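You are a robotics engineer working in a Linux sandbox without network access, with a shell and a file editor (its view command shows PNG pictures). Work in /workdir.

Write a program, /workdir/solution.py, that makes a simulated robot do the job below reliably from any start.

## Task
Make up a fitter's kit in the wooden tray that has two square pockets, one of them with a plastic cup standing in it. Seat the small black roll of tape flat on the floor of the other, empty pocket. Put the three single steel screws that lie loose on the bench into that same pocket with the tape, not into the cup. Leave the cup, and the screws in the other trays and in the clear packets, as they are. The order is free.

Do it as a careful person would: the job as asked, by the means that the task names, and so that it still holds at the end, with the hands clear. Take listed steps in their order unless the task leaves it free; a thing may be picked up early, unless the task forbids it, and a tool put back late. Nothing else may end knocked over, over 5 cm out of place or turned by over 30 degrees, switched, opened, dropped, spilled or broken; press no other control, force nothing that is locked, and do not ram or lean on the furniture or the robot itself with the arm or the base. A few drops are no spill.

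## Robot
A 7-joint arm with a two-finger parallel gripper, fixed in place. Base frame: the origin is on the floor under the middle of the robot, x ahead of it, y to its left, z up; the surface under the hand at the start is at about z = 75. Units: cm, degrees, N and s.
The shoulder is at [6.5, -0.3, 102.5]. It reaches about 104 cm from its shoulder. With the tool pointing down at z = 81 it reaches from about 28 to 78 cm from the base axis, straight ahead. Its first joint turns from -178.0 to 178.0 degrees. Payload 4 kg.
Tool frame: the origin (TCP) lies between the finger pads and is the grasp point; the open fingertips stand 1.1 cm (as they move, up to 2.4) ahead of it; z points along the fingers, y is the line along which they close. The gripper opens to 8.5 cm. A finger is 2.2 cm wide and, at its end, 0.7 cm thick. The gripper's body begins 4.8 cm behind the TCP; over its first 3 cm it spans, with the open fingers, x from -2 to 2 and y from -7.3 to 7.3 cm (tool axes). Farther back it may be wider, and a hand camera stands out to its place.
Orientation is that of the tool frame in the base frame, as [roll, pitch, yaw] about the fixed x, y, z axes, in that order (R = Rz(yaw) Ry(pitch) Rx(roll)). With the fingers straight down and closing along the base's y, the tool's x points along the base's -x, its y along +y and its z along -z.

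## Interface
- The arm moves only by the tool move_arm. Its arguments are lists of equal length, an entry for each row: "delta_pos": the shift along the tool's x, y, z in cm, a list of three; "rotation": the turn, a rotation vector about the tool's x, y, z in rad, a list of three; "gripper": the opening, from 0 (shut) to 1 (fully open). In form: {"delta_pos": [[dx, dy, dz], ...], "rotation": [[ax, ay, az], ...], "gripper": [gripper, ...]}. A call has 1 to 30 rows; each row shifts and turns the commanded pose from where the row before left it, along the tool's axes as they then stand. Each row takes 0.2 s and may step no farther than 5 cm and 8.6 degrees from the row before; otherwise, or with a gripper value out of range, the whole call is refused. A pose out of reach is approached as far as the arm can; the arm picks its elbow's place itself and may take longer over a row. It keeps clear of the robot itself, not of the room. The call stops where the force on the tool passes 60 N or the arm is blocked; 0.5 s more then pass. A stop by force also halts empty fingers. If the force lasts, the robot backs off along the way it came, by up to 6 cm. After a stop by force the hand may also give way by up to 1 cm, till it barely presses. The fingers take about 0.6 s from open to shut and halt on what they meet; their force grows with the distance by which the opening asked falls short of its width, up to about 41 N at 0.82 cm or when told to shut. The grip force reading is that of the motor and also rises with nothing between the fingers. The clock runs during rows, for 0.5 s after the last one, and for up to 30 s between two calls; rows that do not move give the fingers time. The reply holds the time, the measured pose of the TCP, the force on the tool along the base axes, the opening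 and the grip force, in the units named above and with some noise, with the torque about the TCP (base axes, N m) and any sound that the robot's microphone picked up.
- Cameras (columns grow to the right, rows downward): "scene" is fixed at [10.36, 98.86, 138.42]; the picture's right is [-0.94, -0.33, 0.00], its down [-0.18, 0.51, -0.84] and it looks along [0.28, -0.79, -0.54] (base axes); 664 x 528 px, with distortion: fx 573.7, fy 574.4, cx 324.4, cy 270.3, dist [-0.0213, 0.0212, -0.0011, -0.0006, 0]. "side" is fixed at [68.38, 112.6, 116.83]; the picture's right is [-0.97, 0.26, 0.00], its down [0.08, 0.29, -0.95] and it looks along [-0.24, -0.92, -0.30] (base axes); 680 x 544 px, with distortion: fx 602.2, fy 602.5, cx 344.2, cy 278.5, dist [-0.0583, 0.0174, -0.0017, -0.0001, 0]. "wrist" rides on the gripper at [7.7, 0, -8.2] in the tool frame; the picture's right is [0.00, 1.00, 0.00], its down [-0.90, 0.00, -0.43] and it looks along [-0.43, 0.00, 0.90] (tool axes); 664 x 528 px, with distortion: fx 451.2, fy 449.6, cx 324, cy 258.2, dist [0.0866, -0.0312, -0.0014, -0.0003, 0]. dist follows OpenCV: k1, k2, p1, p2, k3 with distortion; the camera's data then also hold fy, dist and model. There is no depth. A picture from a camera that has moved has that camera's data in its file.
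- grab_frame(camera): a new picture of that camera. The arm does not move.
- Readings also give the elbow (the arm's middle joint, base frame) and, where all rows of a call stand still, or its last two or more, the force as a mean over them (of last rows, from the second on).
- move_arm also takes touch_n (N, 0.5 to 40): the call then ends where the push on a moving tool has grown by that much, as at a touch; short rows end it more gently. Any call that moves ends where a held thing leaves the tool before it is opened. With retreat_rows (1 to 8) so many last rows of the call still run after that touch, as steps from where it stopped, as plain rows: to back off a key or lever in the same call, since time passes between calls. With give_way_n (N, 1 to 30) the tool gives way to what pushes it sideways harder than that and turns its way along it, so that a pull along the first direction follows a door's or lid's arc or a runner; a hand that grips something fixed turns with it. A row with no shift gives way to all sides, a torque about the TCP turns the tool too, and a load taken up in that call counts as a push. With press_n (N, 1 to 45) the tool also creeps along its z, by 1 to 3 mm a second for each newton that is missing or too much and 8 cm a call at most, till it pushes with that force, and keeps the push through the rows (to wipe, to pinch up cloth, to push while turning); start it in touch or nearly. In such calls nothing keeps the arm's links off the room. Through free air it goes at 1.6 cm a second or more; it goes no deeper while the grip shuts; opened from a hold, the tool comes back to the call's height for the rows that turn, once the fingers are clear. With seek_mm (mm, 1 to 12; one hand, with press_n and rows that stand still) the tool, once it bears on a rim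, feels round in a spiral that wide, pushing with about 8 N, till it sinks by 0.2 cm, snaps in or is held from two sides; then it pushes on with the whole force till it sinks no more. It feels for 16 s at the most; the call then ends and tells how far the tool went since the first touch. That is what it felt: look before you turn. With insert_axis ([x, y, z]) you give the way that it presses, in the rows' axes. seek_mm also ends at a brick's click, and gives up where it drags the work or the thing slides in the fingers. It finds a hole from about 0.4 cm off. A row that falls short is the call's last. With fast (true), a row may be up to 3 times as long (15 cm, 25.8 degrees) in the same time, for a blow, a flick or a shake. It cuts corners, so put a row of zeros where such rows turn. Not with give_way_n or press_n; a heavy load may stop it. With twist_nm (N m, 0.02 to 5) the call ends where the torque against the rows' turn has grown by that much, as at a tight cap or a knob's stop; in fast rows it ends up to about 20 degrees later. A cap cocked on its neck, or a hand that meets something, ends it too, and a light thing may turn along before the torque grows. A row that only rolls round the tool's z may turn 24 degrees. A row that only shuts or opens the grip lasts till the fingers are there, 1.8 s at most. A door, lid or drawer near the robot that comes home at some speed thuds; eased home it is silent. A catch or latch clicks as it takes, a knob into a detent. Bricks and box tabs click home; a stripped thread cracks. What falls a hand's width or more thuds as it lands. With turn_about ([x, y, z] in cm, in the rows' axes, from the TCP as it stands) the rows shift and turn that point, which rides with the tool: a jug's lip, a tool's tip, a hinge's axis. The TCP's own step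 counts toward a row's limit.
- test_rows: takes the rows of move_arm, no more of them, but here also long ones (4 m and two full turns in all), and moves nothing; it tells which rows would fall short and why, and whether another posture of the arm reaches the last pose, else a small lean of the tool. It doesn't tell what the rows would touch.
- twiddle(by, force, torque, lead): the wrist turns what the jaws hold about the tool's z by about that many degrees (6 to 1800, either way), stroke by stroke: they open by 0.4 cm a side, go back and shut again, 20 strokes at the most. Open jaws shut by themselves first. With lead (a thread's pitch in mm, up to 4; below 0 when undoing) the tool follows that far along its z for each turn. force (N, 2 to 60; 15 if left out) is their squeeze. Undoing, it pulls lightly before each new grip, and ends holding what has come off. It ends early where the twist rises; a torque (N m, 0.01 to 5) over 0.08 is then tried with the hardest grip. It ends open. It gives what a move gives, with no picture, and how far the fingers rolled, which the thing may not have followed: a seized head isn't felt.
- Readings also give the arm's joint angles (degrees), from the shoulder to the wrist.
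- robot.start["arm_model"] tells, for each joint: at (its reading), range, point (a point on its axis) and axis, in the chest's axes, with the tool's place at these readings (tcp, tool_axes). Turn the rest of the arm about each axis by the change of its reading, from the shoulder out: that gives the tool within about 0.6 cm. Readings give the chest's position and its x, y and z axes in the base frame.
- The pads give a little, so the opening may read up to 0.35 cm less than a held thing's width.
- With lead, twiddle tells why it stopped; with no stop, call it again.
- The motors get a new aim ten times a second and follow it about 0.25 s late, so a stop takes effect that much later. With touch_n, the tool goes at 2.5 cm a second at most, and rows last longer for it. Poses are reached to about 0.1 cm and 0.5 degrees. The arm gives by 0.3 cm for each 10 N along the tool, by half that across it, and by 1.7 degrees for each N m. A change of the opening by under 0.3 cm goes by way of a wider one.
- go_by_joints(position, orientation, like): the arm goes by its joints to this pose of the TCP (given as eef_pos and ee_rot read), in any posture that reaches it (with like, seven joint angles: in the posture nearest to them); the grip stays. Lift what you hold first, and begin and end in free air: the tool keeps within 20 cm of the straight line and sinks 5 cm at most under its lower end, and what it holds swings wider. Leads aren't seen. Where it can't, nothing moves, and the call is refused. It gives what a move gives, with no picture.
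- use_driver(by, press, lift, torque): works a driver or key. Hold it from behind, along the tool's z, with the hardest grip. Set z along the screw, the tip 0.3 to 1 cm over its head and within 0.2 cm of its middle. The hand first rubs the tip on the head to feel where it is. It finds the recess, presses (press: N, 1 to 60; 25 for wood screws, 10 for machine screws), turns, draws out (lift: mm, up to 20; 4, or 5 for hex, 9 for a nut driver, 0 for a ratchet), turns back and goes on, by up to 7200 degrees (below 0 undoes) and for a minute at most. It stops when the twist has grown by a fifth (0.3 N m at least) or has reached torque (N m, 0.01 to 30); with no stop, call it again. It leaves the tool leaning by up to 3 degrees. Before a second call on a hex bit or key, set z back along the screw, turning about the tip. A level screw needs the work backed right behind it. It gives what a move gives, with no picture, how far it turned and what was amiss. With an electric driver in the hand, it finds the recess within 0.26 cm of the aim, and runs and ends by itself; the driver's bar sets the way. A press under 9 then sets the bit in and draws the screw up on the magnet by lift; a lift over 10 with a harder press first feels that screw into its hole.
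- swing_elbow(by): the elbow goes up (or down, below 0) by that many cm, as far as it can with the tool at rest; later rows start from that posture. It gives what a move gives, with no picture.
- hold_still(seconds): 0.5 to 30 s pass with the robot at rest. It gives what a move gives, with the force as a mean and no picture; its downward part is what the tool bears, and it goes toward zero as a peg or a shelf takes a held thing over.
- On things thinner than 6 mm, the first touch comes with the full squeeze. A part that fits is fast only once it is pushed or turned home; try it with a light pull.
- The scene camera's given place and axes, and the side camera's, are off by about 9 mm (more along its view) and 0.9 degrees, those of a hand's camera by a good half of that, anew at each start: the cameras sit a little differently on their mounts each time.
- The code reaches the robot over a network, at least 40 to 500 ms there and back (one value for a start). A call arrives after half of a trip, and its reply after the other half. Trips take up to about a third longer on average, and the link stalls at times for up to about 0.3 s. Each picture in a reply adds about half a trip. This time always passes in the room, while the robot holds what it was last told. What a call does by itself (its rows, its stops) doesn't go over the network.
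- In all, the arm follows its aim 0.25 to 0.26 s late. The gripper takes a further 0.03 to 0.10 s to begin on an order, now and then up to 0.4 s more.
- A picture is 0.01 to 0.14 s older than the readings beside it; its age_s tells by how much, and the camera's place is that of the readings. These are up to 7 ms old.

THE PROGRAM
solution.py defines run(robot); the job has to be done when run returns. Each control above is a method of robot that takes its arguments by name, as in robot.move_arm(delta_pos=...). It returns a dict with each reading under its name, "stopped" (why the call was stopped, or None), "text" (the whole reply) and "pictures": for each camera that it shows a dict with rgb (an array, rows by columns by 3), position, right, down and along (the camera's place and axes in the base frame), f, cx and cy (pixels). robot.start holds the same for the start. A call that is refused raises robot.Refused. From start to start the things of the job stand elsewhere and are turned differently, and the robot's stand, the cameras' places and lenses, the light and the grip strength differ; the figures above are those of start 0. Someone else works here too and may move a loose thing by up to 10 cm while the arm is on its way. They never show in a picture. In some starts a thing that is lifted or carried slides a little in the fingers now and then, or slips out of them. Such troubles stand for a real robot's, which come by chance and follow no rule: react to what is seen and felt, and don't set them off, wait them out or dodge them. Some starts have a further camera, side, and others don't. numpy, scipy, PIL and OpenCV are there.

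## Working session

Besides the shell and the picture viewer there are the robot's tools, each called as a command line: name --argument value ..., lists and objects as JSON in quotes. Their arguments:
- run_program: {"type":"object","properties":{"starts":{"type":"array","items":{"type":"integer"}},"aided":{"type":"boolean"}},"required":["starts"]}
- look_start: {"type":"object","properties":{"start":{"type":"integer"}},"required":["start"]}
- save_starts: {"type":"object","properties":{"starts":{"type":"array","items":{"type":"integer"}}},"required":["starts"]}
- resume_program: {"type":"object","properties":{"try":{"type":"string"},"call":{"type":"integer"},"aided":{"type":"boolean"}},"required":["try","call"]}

Start 0 reads:
t: 0.0
eef_pos: [26.61, 37.49, 103.81]
ee_rot: [180.0, 0.0, 180.0]
contact_force: [-0.6, 0.3, 0.3]
moment: [0.02, 0.01, 0.0]
opening: 8.48
finger_force: 0.0
joint angles: [60.1, 17.1, -1.2, 87.5, 0.4, 75.3, 118.6]
elbow: [12.56, 10.32, 142.78]
chest position: [0.01, 0.0, 102.48]
chest axes: [[1.0, -0.0002, 0.0], [0.0002, 1.0, 0.0], [0.0, 0.0, 1.0]]
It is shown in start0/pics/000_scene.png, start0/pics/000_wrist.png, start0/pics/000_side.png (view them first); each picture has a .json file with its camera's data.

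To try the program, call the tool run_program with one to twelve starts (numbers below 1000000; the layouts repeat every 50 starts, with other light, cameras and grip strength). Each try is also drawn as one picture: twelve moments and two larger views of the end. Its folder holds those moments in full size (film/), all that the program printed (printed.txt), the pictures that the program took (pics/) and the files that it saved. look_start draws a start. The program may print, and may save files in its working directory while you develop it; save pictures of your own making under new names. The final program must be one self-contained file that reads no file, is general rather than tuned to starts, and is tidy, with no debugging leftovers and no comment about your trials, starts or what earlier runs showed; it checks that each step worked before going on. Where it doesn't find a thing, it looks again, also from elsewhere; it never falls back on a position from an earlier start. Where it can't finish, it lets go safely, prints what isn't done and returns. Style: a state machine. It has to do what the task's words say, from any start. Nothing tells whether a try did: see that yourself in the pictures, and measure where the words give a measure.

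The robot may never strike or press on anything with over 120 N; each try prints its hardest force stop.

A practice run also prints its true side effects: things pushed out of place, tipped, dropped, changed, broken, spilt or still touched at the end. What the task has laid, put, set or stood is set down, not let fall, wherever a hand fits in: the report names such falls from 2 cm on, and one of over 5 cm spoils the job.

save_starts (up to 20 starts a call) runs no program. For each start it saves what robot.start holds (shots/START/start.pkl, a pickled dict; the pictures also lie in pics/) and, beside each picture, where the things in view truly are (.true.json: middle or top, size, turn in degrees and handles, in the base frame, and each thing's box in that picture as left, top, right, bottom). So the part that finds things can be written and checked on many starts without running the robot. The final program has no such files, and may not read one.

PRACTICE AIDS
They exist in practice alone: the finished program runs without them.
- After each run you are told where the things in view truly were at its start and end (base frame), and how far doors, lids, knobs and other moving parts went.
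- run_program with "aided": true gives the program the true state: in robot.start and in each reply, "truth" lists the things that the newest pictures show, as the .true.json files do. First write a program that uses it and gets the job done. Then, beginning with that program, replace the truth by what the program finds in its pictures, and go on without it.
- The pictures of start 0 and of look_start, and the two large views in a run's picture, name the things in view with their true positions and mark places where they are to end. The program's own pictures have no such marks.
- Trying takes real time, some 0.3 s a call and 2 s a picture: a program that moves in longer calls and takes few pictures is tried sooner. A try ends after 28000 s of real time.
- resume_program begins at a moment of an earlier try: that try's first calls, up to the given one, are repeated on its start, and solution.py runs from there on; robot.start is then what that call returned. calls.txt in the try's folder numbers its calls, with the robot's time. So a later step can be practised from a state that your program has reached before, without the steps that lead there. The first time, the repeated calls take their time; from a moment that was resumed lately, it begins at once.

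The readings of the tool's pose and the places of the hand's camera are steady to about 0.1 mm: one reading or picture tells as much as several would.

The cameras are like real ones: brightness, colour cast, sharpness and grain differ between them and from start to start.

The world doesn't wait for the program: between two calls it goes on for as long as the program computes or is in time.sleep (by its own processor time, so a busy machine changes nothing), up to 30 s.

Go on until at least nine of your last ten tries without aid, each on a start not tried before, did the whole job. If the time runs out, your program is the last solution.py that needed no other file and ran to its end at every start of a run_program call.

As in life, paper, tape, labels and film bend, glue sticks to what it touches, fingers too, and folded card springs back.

```bash
cd /workdir; ls -laR . | head -50; cat start0/pics/*.json; nproc; free -g; python3 -c "import cv2, scipy, numpy; print(cv2.__version__, scipy.__version__, numpy.__version__)"; pip list 2>/dev/null
```

```text
.:
total 16
drwxr-xr-x  4 agent agent 4096 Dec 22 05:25 .
drwxr-xr-x 22 root  root  4096 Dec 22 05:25 ..
drwxr-xr-x  2 agent agent 4096 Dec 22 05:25 pics
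drwxr-xr-x  3 agent agent 4096 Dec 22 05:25 start0

./pics:
total 8
drwxr-xr-x 2 agent agent 4096 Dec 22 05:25 .
drwxr-xr-x 4 agent agent 4096 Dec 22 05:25 ..

./start0:
total 12
drwxr-xr-x 3 agent agent 4096 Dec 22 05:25 .
drwxr-xr-x 4 agent agent 4096 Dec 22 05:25 ..
drwxr-xr-x 2 agent agent 4096 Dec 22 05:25 pics

./start0/pics:
total 1460
drwxr-xr-x 2 agent agent   4096 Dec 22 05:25 .
drwxr-xr-x 3 agent agent   4096 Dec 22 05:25 ..
-rw-r--r-- 1 agent agent    277 Jan  1  1970 000_scene.json
-rw-r--r-- 1 agent agent 540326 Jan  1  1970 000_scene.png
-rw-r--r-- 1 agent agent    274 Jan  1  1970 000_side.json
-rw-r--r-- 1 agent agent 484292 Jan  1  1970 000_side.png
-rw-r--r-- 1 agent agent    266 Jan  1  1970 000_wrist.json
-rw-r--r-- 1 agent agent 443505 Jan  1  1970 000_wrist.png
{"position": [10.36, 98.86, 138.42], "right": [-0.9431, -0.3324, 0.0], "down": [-0.1807, 0.5125, -0.8395], "along": [0.2791, -0.7917, -0.5434], "f": 573.7, "cx": 324.4, "cy": 270.3, "fy": 574.4, "dist": [-0.0213, 0.0212, -0.0011, -0.0006, 0], "model": "radial", "age_s": 0.023}{"position": [68.38, 112.6, 116.83], "right": [-0.9666, 0.2563, 0.0], "down": [0.077, 0.2902, -0.9539], "along": [-0.2445, -0.922, -0.3003], "f": 602.2, "cx": 344.2, "cy": 278.5, "fy": 602.5, "dist": [-0.0583, 0.0174, -0.0017, -0.0001, 0], "model": "radial", "age_s": 0.052}{"position": [18.99, 37.48, 111.96], "right": [0.0, 1.0, 0.0001], "down": [0.9026, -0.0, 0.4306], "along": [0.4306, 0.0001, -0.9026], "f": 451.2, "cx": 324.0, "cy": 258.2, "fy": 449.6, "dist": [0.0866, -0.0312, -0.0014, -0.0003, 0], "model": "radial", "age_s": 0.02}2
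               total        used        free      shared  buff/cache   available
Mem:               3           0           3           0           0           3
Swap:              0           0           0
4.12.0 1.16.1 2.3.5
```

View /workdir/start0/pics/000_scene.png

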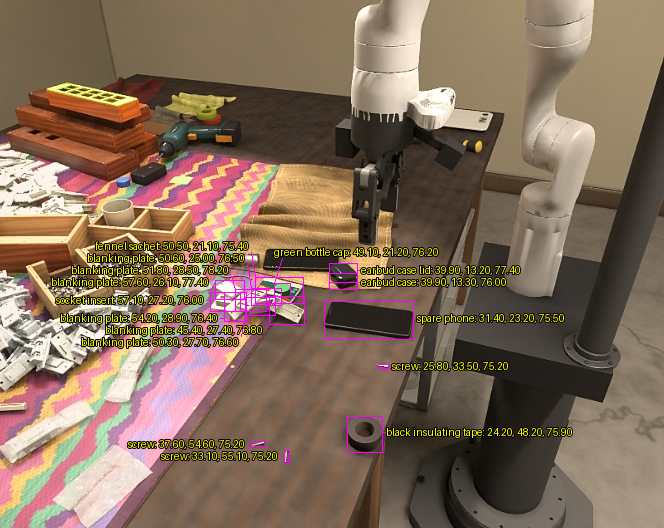

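View /workdir/start0/pics/000_wrist.png

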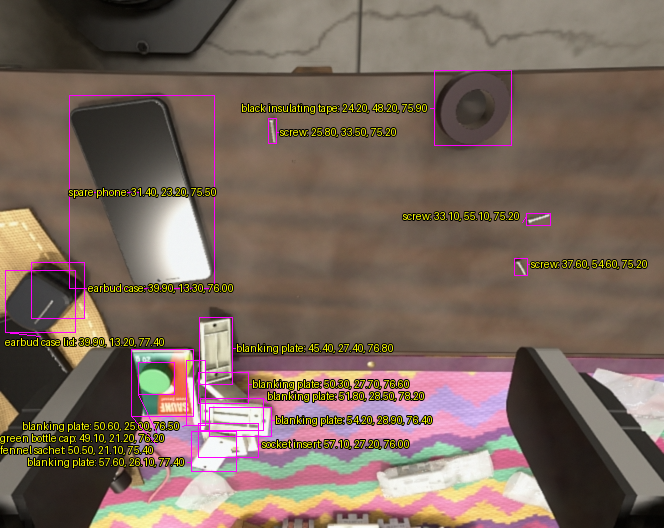

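View /workdir/start0/pics/000_side.png

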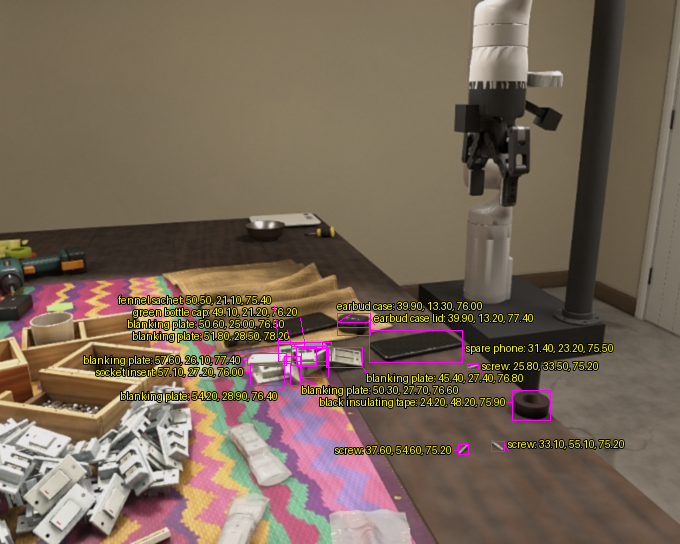

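save_starts --starts '[0,1,2,3,4,5,6,7,8,9,10,11,12,13,14,15,16,17,18,19]'

```text
shots/0: start.pkl, pics/000_scene.true.json, pics/000_wrist.true.json, pics/000_side.true.json
shots/1: start.pkl, pics/000_scene.true.json, pics/000_wrist.true.json, pics/000_side.true.json
shots/2: start.pkl, pics/000_scene.true.json, pics/000_wrist.true.json, pics/000_side.true.json
shots/3: start.pkl, pics/000_scene.true.json, pics/000_wrist.true.json, pics/000_side.true.json
shots/4: start.pkl, pics/000_scene.true.json, pics/000_wrist.true.json, pics/000_side.true.json
shots/5: start.pkl, pics/000_scene.true.json, pics/000_wrist.true.json, pics/000_side.true.json
shots/6: start.pkl, pics/000_scene.true.json, pics/000_wrist.true.json, pics/000_side.true.json
shots/7: start.pkl, pics/000_scene.true.json, pics/000_wrist.true.json, pics/000_side.true.json
shots/8: start.pkl, pics/000_scene.true.json, pics/000_wrist.true.json, pics/000_side.true.json
shots/9: start.pkl, pics/000_scene.true.json, pics/000_wrist.true.json, pics/000_side.true.json
shots/10: start.pkl, pics/000_scene.true.json, pics/000_wrist.true.json, pics/000_side.true.json
shots/11: start.pkl, pics/000_scene.true.json, pics/000_wrist.true.json, pics/000_side.true.json
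shots/12: start.pkl, pics/000_scene.true.json, pics/000_wrist.true.json, pics/000_side.true.json
shots/13: start.pkl, pics/000_scene.true.json, pics/000_wrist.true.json, pics/000_side.true.json
shots/14: start.pkl, pics/000_scene.true.json, pics/000_wrist.true.json, pics/000_side.true.json
shots/15: start.pkl, pics/000_scene.true.json, pics/000_wrist.true.json, pics/000_side.true.json
shots/16: start.pkl, pics/000_scene.true.json, pics/000_wrist.true.json, pics/000_side.true.json
shots/17: start.pkl, pics/000_scene.true.json, pics/000_wrist.true.json, pics/000_side.true.json
shots/18: start.pkl, pics/000_scene.true.json, pics/000_wrist.true.json, pics/000_side.true.json
shots/19: start.pkl, pics/000_scene.true.json, pics/000_wrist.true.json, pics/000_side.true.json
```

```bash
cd /workdir; ls shots/0 shots/0/pics; cat shots/0/pics/000_scene.true.json; echo; python3 -c "
import pickle
s=pickle.load(open('shots/0/start.pkl','rb'))
for k,v in s.items():
    if k=='pictures':
        for c,p in v.items(): print(c,{a:(b if a!='rgb' else b.shape) for a,b in p.items()})
    else: print(k,v)
"
```

```text
shots/0:
pics
start.pkl

shots/0/pics:
000_scene.json
000_scene.png
000_scene.true.json
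000_side.json
000_side.png
000_side.true.json
000_wrist.json
000_wrist.png
000_wrist.true.json
{"time_s": 0.0, "things": [{"name": "black insulating tape", "centre": [24.2, 48.2, 75.9], "size": [4.9, 4.7, 1.8], "yaw": 8.0, "tilt": 0, "foot_top_z": [75.0, 76.8], "box": [347, 416, 382, 452]}, {"name": "screw", "centre": [37.6, 54.6, 75.2], "size": [1.8, 0.6, 0.5], "yaw": -146.0, "tilt": 5, "foot_top_z": [74.9, 75.5], "box": [251, 441, 265, 446]}, {"name": "screw", "centre": [33.1, 55.1, 75.2], "size": [1.8, 0.6, 0.5], "yaw": -72.0, "tilt": 5, "foot_top_z": [74.9, 75.5], "box": [284, 450, 289, 463]}, {"name": "screw", "centre": [25.8, 33.5, 75.2], "size": [1.8, 0.6, 0.5], "yaw": -175.0, "tilt": 5, "foot_top_z": [74.9, 75.5], "box": [378, 364, 388, 368]}, {"name": "spare phone", "centre": [31.4, 23.2, 75.5], "size": [7.2, 15.2, 0.9], "yaw": -82.0, "tilt": 0, "foot_top_z": [75.0, 75.9], "box": [324, 301, 413, 339]}, {"name": "blanking plate", "centre": [45.4, 27.4, 76.8], "size": [5.8, 2.7, 0.6], "yaw": 180.0, "tilt": 142, "foot_top_z": [75.0, 78.6], "box": [269, 296, 304, 324]}, {"name": "blanking plate", "centre": [51.8, 28.5, 78.2], "size": [5.8, 2.7, 0.6], "yaw": -97.0, "tilt": 180, "foot_top_z": [77.9, 78.5], "box": [235, 289, 266, 311]}, {"name": "blanking plate", "centre": [50.3, 27.7, 76.6], "size": [5.8, 2.7, 0.6], "yaw": 37.0, "tilt": 90, "foot_top_z": [75.2, 77.9], "box": [245, 297, 275, 315]}, {"name": "earbud case lid", "centre": [39.9, 13.2, 77.4], "handles": [[38.5, 11.8, 77.2]], "moves": "turns", "axis": [-0.74, 0.67, 0.03], "pivot": [41.3, 14.9, 76.8], "now": -0.0, "shut_open": [0.0, 100.0], "box": [329, 263, 357, 282]}, {"name": "blanking plate", "centre": [50.6, 25.0, 76.5], "size": [5.8, 2.7, 0.6], "yaw": -180.0, "tilt": 90, "foot_top_z": [75.2, 77.9], "box":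 [251, 288, 281, 305]}, {"name": "green bottle cap", "centre": [49.1, 21.2, 76.2], "size": [3.1, 3.0, 1.1], "yaw": -90.0, "tilt": 0, "foot_top_z": [75.6, 76.7], "box": [274, 283, 290, 296]}, {"name": "earbud case", "centre": [39.9, 13.3, 76.0], "size": [5.6, 4.2, 1.5], "yaw": -42.0, "tilt": 2, "foot_top_z": [75.2, 76.9], "box": [329, 273, 357, 289]}, {"name": "blanking plate", "centre": [54.2, 28.9, 76.4], "size": [5.8, 2.7, 0.6], "yaw": -97.0, "tilt": 48, "foot_top_z": [75.2, 77.6], "box": [224, 292, 246, 321]}, {"name": "fennel sachet", "centre": [50.5, 21.1, 75.4], "corners": [[54.5, 17.6, 75.4], [54.5, 24.6, 75.4], [46.4, 24.6, 75.4], [46.4, 17.6, 75.4]], "top_z": 75.5, "own_corners": [[46.4, 24.6, 75.4], [46.4, 17.6, 75.4], [54.5, 17.6, 75.4], [54.5, 24.6, 75.4]], "lies_open": 1.0, "box": [255, 277, 303, 303]}, {"name": "blanking plate", "centre": [57.6, 26.1, 77.4], "size": [5.8, 2.7, 0.6], "yaw": 152.0, "tilt": 10, "foot_top_z": [76.5, 78.3], "box": [215, 280, 244, 299]}, {"name": "socket insert", "centre": [57.1, 27.2, 76.0], "size": [5.6, 5.4, 1.6], "yaw": 7.0, "tilt": 180, "foot_top_z": [75.2, 76.8], "box": [210, 292, 240, 311]}]}
stopped None
text t: 0.0
eef_pos: [26.61, 37.49, 103.81]
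ee_rot: [180.0, 0.0, 180.0]
contact_force: [-0.6, 0.3, 0.3]
moment: [0.02, 0.01, 0.0]
opening: 8.48
finger_force: 0.0
joint angles: [60.1, 17.1, -1.2, 87.5, 0.4, 75.3, 118.6]
elbow: [12.56, 10.32, 142.78]
chest position: [0.01, 0.0, 102.48]
chest axes: [[1.0, -0.0002, 0.0], [0.0002, 1.0, 0.0], [0.0, 0.0, 1.0]]
t 0.0
eef_pos [26.61, 37.49, 103.81]
ee_rot [180.0, 0.0, 180.0]
contact_force [-0.6, 0.3, 0.3]
moment [0.02, 0.01, 0.0]
opening 8.48
finger_force 0.0
joint angles [60.1, 17.1, -1.2, 87.5, 0.4, 75.3, 118.6]
elbow [12.56, 10.32, 142.78]
chest position [0.01, 0.0, 102.48]
chest axes [[1.0, -0.0002, 0.0], [0.0002, 1.0, 0.0], [0.0, 0.0, 1.0]]
scene {'position': array([ 10.36,  98.86, 138.42]), 'right': array([-0.9431, -0.3324,  0.    ]), 'down': array([-0.1807,  0.5125, -0.8395]), 'along': array([ 0.2791, -0.7917, -0.5434]), 'f': 573.7, 'cx': 324.4, 'cy': 270.3, 'fy': 574.4, 'dist': array([-0.0213,  0.0212, -0.0011, -0.0006,  0.    ]), 'model': 'radial', 'age_s': 0.023, 'rgb': (528, 664, 3)}
wrist {'position': array([ 18.99,  37.48, 111.96]), 'right': array([0.e+00, 1.e+00, 1.e-04]), 'down': array([ 0.9026, -0.    ,  0.4306]), 'along': array([ 4.306e-01,  1.000e-04, -9.026e-01]), 'f': 451.2, 'cx': 324.0, 'cy': 258.2, 'fy': 449.6, 'dist': array([ 0.0866, -0.0312, -0.0014, -0.0003,  0.    ]), 'model': 'radial', 'age_s': 0.02, 'rgb': (528, 664, 3)}
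side {'position': array([ 68.38, 112.6 , 116.83]), 'right': array([-0.9666,  0.2563,  0.    ]), 'down': array([ 0.077 ,  0.2902, -0.9539]), 'along': array([-0.2445, -0.922 , -0.3003]), 'f': 602.2, 'cx': 344.2, 'cy': 278.5, 'fy': 602.5, 'dist': array([-0.0583,  0.0174, -0.0017, -0.0001,  0.    ]), 'model': 'radial', 'age_s': 0.052, 'rgb': (544, 680, 3)}
arm_model {'at': [60.11, 17.13, -1.19, 87.53, 0.36, 75.33, 118.65], 'range': [[-175.0, 175.0], [-126.0, 126.0], [-175.0, 175.0], [2.0, 145.0], [-175.0, 175.0], [-117.0, 117.0], [-175.0, 175.0]], 'point': [[6.0, 0.0, -12.84], [6.47, -0.27, 0.0], [10.11, 4.79, 20.1], [12.64, 10.47, 40.21], [21.75, 28.47, 34.94], [26.65, 37.47, 32.26], [26.63, 37.48, 15.52]], 'axis': [[0.0, 0.0, 1.0], [-0.867, 0.4984, 0.0], [-0.1468, -0.2554, -0.9556], [-0.8767, 0.481, 0.0061], [-0.464, -0.8489, 0.253], [-0.8775, 0.4796, 0.0], [-0.0001, -0.0002, 1.0]], 'slides': [False, False, False, False, False, False, False], 'tcp': [26.63, 37.48, 1.31], 'tool_axes': [[-1.0, 0.0002, -0.0001], [0.0002, 1.0, 0.0002], [0.0001, 0.0002, -1.0]]}
```

```bash
cd /workdir; python3 -c "
import pickle,json,glob
import numpy as np, cv2
for i in range(20):
    s=pickle.load(open(f'shots/{i}/start.pkl','rb'))
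    print(i,s['eef_pos'],s['ee_rot'],s['chest position'],list(s['pictures']), s['pictures']['scene']['position'], s['pictures']['wrist']['rgb'].shape,s['pictures']['wrist']['f'])
    seen={}
    for f in glob.glob(f'shots/{i}/pics/*.true.json'):
        for t in json.load(open(f))['things']:
            seen[(t['name'],tuple(t['centre']))]=t
    for k,t in seen.items():
        if k[0] in('screw','black insulating tape') or 'tray' in k[0] or 'cup' in k[0]: print('    ',k,t.get('size'),t.get('yaw'),t.get('tilt'))
    print('   others',set(k[0] for k in seen))
for cam in ['scene','wrist']:
  for g in range(0,20,6):
    ims=[cv2.imread(f'shots/{i}/pics/000_{cam}.png') for i in range(g,min(g+6,20))]
    ims=[cv2.resize(a,(664,528)) for a in ims]
    while len(ims)<6: ims.append(ims[0]*0)
    cv2.imwrite(f'/tmp/m_{cam}_{g}.png',np.vstack([np.hstack(ims[:3]),np.hstack(ims[3:])]))
"
```

```text
0 [26.61, 37.49, 103.81] [180.0, 0.0, 180.0] [0.01, 0.0, 102.48] ['scene', 'wrist', 'side'] [ 10.36  98.86 138.42] (528, 664, 3) 451.2
     ('black insulating tape', (24.2, 48.2, 75.9)) [4.9, 4.7, 1.8] 8.0 0
     ('screw', (37.6, 54.6, 75.2)) [1.8, 0.6, 0.5] -146.0 5
     ('screw', (33.1, 55.1, 75.2)) [1.8, 0.6, 0.5] -72.0 5
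     ('screw', (25.8, 33.5, 75.2)) [1.8, 0.6, 0.5] -175.0 5
   others {'fennel sachet', 'screw', 'blanking plate', 'earbud case', 'green bottle cap', 'black insulating tape', 'spare phone', 'socket insert', 'earbud case lid'}
1 [28.95, 31.58, 111.75] [180.0, 0.0, 180.0] [-0.01, 0.01, 102.49] ['scene', 'wrist', 'side'] [ 14.48 111.87 116.83] (528, 664, 3) 451.2
     ('black insulating tape', (39.3, 55.1, 75.9)) [4.9, 4.7, 1.8] 117.0 0
     ('screw', (25.4, 30.6, 75.2)) [1.8, 0.6, 0.5] 2.0 5
     ('screw', (28.4, 34.7, 75.2)) [1.8, 0.6, 0.5] -29.0 5
     ('screw', (33.1, 52.9, 75.2)) [1.8, 0.6, 0.5] 39.0 5
   others {'fennel sachet', 'screw', 'blanking plate', 'earbud case', 'green bottle cap', 'black insulating tape', 'spare phone', 'earbud case lid'}
2 [23.16, 39.73, 103.13] [-180.0, 0.0, -180.0] [-0.0, -0.01, 102.47] ['scene', 'wrist', 'side'] [ -5.65 103.42 113.58] (528, 664, 3) 451.2
     ('black insulating tape', (41.1, 60.2, 75.9)) [4.9, 4.7, 1.8] -136.0 0
     ('screw', (40.7, 66.5, 75.2)) [1.8, 0.6, 0.5] 170.0 5
     ('screw', (42.7, 78.2, 75.2)) [1.8, 0.6, 0.5] 117.0 5
     ('screw', (43.2, 53.7, 75.2)) [1.8, 0.6, 0.5] 90.0 5
   others {'fennel sachet', 'screw', 'blanking plate', 'earbud case', 'green bottle cap', 'black insulating tape', 'spare phone', 'earbud case lid'}
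3 [29.78, 22.99, 112.53] [-180.0, 0.0, 180.0] [-0.0, 0.01, 102.48] ['scene', 'wrist', 'side'] [-36.08  54.99 114.34] (528, 664, 3) 451.2
     ('black insulating tape', (34.3, 43.2, 75.9)) [4.9, 4.7, 1.8] -146.0 0
     ('screw', (45.6, 40.8, 75.2)) [1.8, 0.6, 0.5] 89.0 5
     ('screw', (37.8, 73.6, 75.2)) [1.8, 0.6, 0.5] 58.0 5
     ('screw', (48.7, 65.4, 75.2)) [1.8, 0.6, 0.5] -92.0 5
   others {'screw', 'blanking plate', 'green bottle cap', 'earbud case lid', 'black insulating tape', 'spare phone', 'earbud case'}
4 [46.44, -10.06, 111.88] [-180.0, 0.0, -180.0] [-0.01, -0.0, 102.48] ['scene', 'wrist', 'side'] [ 56.    92.11 146.31] (528, 664, 3) 451.2
     ('black insulating tape', (30.2, 47.3, 75.9)) [4.9, 4.7, 1.8] -148.0 0
     ('screw', (44.6, 47.0, 75.2)) [1.8, 0.6, 0.5] -26.0 5
     ('screw', (37.0, 31.0, 75.2)) [1.8, 0.6, 0.5] -102.0 5
     ('screw', (28.4, 33.2, 75.2)) [1.8, 0.6, 0.5] -98.0 5
   others {'jute sacking', 'black phone', 'screw', 'earbud case', 'black insulating tape', 'earbud case lid'}
5 [19.32, 41.72, 103.01] [-180.0, 0.0, 180.0] [0.01, 0.0, 102.49] ['scene', 'wrist', 'side'] [-36.39  42.82 129.16] (528, 664, 3) 451.2
     ('black insulating tape', (30.1, 56.3, 75.9)) [4.9, 4.7, 1.8] -156.0 0
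     ('screw', (49.9, 61.5, 75.2)) [1.8, 0.6, 0.5] 126.0 5
     ('screw', (33.5, 70.2, 75.2)) [1.8, 0.6, 0.5] 48.0 5
     ('screw', (38.9, 43.2, 75.2)) [1.8, 0.6, 0.5] 157.0 5
   others {'spare phone', 'screw', 'black insulating tape', 'blanking plate'}
6 [42.89, 16.54, 110.4] [-180.0, 0.0, -180.0] [0.01, 0.01, 102.49] ['scene', 'wrist', 'side'] [ 19.92 111.32 123.58] (528, 664, 3) 451.2Traceback (most recent call last):
  File "<string>", line 10, in <module>
    seen[(t['name'],tuple(t['centre']))]=t
                          ~^^^^^^^^^^
KeyError: 'centre'
```

View /tmp/m_scene_0.png

```text
The path /tmp/m_scene_0.png does not exist. Please provide a valid path.
```

View /tmp/m_wrist_0.png

```text
The path /tmp/m_wrist_0.png does not exist. Please provide a valid path.
```

```bash
cd /workdir; python3 -c "
import pickle,json,glob
import numpy as np, cv2
allothers={}
for i in range(20):
    s=pickle.load(open(f'shots/{i}/start.pkl','rb'))
    print(i,s['eef_pos'],s['ee_rot'], s['pictures']['scene']['position'], s['pictures']['wrist']['f'])
    seen={}
    for f in glob.glob(f'shots/{i}/pics/*.true.json'):
        for t in json.load(open(f))['things']:
            seen[(t['name'],tuple(t.get('centre',t.get('top',[]))))]=t
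    print('   ',[ (k[0][:5],k[1][:2],t.get('yaw')) for k,t in seen.items() if k[0] in('screw','black insulating tape')])
    for k,t in seen.items():
        if 'tray' in k[0] or 'cup' in k[0]: print('    ',t)
        allothers[k[0]]=t
print(allothers.keys())
for cam in ['scene','wrist']:
  for g in range(0,20,6):
    ims=[cv2.imread(f'shots/{i}/pics/000_{cam}.png') for i in range(g,min(g+6,20))]
    ims=[cv2.resize(a,(664,528)) for a in ims]
    while len(ims)<6: ims.append(ims[0]*0)
    cv2.imwrite(f'/tmp/m_{cam}_{g}.png',np.vstack([np.hstack(ims[:3]),np.hstack(ims[3:])]))
"
```

```text
0 [26.61, 37.49, 103.81] [180.0, 0.0, 180.0] [ 10.36  98.86 138.42] 451.2
    [('black', (24.2, 48.2), 8.0), ('screw', (37.6, 54.6), -146.0), ('screw', (33.1, 55.1), -72.0), ('screw', (25.8, 33.5), -175.0)]
1 [28.95, 31.58, 111.75] [180.0, 0.0, 180.0] [ 14.48 111.87 116.83] 451.2
    [('black', (39.3, 55.1), 117.0), ('screw', (25.4, 30.6), 2.0), ('screw', (28.4, 34.7), -29.0), ('screw', (33.1, 52.9), 39.0)]
2 [23.16, 39.73, 103.13] [-180.0, 0.0, -180.0] [ -5.65 103.42 113.58] 451.2
    [('black', (41.1, 60.2), -136.0), ('screw', (40.7, 66.5), 170.0), ('screw', (42.7, 78.2), 117.0), ('screw', (43.2, 53.7), 90.0)]
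3 [29.78, 22.99, 112.53] [-180.0, 0.0, 180.0] [-36.08  54.99 114.34] 451.2
    [('black', (34.3, 43.2), -146.0), ('screw', (45.6, 40.8), 89.0), ('screw', (37.8, 73.6), 58.0), ('screw', (48.7, 65.4), -92.0)]
4 [46.44, -10.06, 111.88] [-180.0, 0.0, -180.0] [ 56.    92.11 146.31] 451.2
    [('black', (30.2, 47.3), -148.0), ('screw', (44.6, 47.0), -26.0), ('screw', (37.0, 31.0), -102.0), ('screw', (28.4, 33.2), -98.0)]
5 [19.32, 41.72, 103.01] [-180.0, 0.0, 180.0] [-36.39  42.82 129.16] 451.2
    [('black', (30.1, 56.3), -156.0), ('screw', (49.9, 61.5), 126.0), ('screw', (33.5, 70.2), 48.0), ('screw', (38.9, 43.2), 157.0)]
6 [42.89, 16.54, 110.4] [-180.0, 0.0, -180.0] [ 19.92 111.32 123.58] 451.2
    [('black', (28.7, 55.8), 37.0), ('screw', (39.4, 53.9), -136.0), ('screw', (35.0, 36.2), -173.0), ('screw', (38.5, 38.4), -87.0)]
     {'name': 'divided wooden tray near part', 'top': [81.5, 17.7, 75.7], 'size': [8.3, 8.3], 'yaw': 11.0}
7 [39.1, 24.18, 112.12] [180.0, 0.0, -180.0] [105.51  77.92 143.1 ] 451.2
    [('black', (30.7, 40.0), -6.0), ('screw', (44.5, 33.4), 21.0), ('screw', (38.5, 50.5), 115.0), ('screw', (39.6, 55.9), 83.0)]
     {'name': 'divided wooden tray near part', 'top': [81.5, 12.7, 75.7], 'size': [8.3, 8.3], 'yaw': 11.0}
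8 [50.43, 16.78, 103.39] [-180.0, 0.0, 180.0] [-40.18  34.5  116.8 ] 451.2
    [('black', (41.7, 61.6), 139.0), ('screw', (43.3, 50.8), 100.0), ('screw', (32.4, 70.1), -72.0), ('screw', (28.3, 61.7), -13.0)]
9 [32.37, 33.79, 109.47] [-180.0, 0.0, 180.0] [-11.16  78.42 149.64] 451.2
    [('black', (36.6, 50.3), -141.0), ('screw', (40.4, 59.7), -18.0), ('screw', (36.9, 56.3), 99.0), ('screw', (23.2, 32.4), -57.0)]
10 [45.56, 6.3, 111.01] [-180.0, 0.0, 180.0] [ 15.91  88.06 146.39] 451.2
    [('black', (35.2, 31.6), -38.0), ('screw', (44.9, 48.3), 97.0), ('screw', (28.7, 40.1), -164.0), ('screw', (34.9, 50.9), -103.0)]
11 [17.93, 42.35, 108.42] [180.0, 0.0, 180.0] [ 83.8   96.3  153.58] 451.2
    [('black', (29.2, 27.3), 103.0), ('screw', (45.0, 54.4), -47.0), ('screw', (45.9, 67.3), -145.0), ('screw', (26.1, 33.2), 63.0)]
12 [47.33, 16.81, 103.27] [180.0, 0.0, -180.0] [-21.56  77.43 130.51] 451.2
    [('black', (42.7, 33.9), -133.0), ('screw', (29.9, 57.4), -44.0), ('screw', (43.3, 64.2), 3.0), ('screw', (30.9, 48.9), -122.0)]
13 [45.31, 7.69, 106.59] [180.0, 0.0, 180.0] [ 21.82  99.99 137.89] 451.2
    [('black', (34.3, 49.2), 71.0), ('screw', (26.3, 36.5), -171.0), ('screw', (30.4, 37.2), 131.0), ('screw', (27.7, 46.9), 30.0)]
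14 [53.56, 0.99, 102.74] [-180.0, 0.0, -180.0] [ 12.47 103.51 125.63] 451.2
    [('black', (50.1, 39.9), 6.0), ('screw', (42.9, 54.1), 30.0), ('screw', (50.0, 48.5), 117.0), ('screw', (30.1, 47.2), -34.0)]
     {'name': 'divided wooden tray near part', 'top': [86.5, 7.7, 75.7], 'size': [8.3, 8.3], 'yaw': 11.0}
15 [43.68, 14.37, 111.14] [180.0, 0.0, 180.0] [-19.44  89.43 117.37] 451.2
    [('black', (31.1, 55.2), 95.0), ('screw', (25.9, 60.6), 139.0), ('screw', (34.6, 32.5), 76.0), ('screw', (37.2, 49.0), 76.0)]
16 [45.3, -7.86, 111.47] [180.0, 0.0, -180.0] [ 82.66  75.38 156.93] 451.2
    [('black', (25.2, 27.3), -27.0), ('screw', (45.1, 37.0), -162.0), ('screw', (39.4, 38.7), 21.0), ('screw', (36.8, 45.7), -153.0)]
     {'name': 'divided wooden tray near part', 'top': [81.5, 7.7, 75.7], 'size': [8.3, 8.3], 'yaw': 11.0}
17 [46.14, 8.57, 109.47] [180.0, 0.1, 180.0] [-27.81 131.4  138.78] 451.2
    [('black', (24.4, 50.2), 132.0), ('screw', (40.0, 69.0), 146.0), ('screw', (39.1, 32.9), 113.0)]
18 [44.52, 14.54, 107.77] [180.0, 0.1, -180.0] [-31.83  72.4  108.25] 451.2
    [('black', (30.4, 58.7), 146.0), ('screw', (37.4, 65.8), -100.0), ('screw', (36.2, 52.8), -111.0), ('screw', (32.1, 35.0), -116.0)]
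19 [33.86, 31.1, 110.28] [-180.0, 0.0, -180.0] [ 57.28 115.75 109.87] 451.2
    [('black', (31.9, 54.9), 180.0), ('screw', (36.4, 31.4), -49.0), ('screw', (45.8, 56.6), 164.0), ('screw', (43.8, 44.8), 52.0)]
     {'name': 'divided wooden tray near part', 'top': [81.5, 12.7, 75.7], 'size': [8.3, 8.3], 'yaw': 11.0}
dict_keys(['black insulating tape', 'screw', 'spare phone', 'blanking plate', 'earbud case lid', 'green bottle cap', 'earbud case', 'fennel sachet', 'socket insert', 'jute sacking', 'black phone', 'divided wooden tray near part', 'small oil bottle', 'oil bottle cap', 'pink string'])
```

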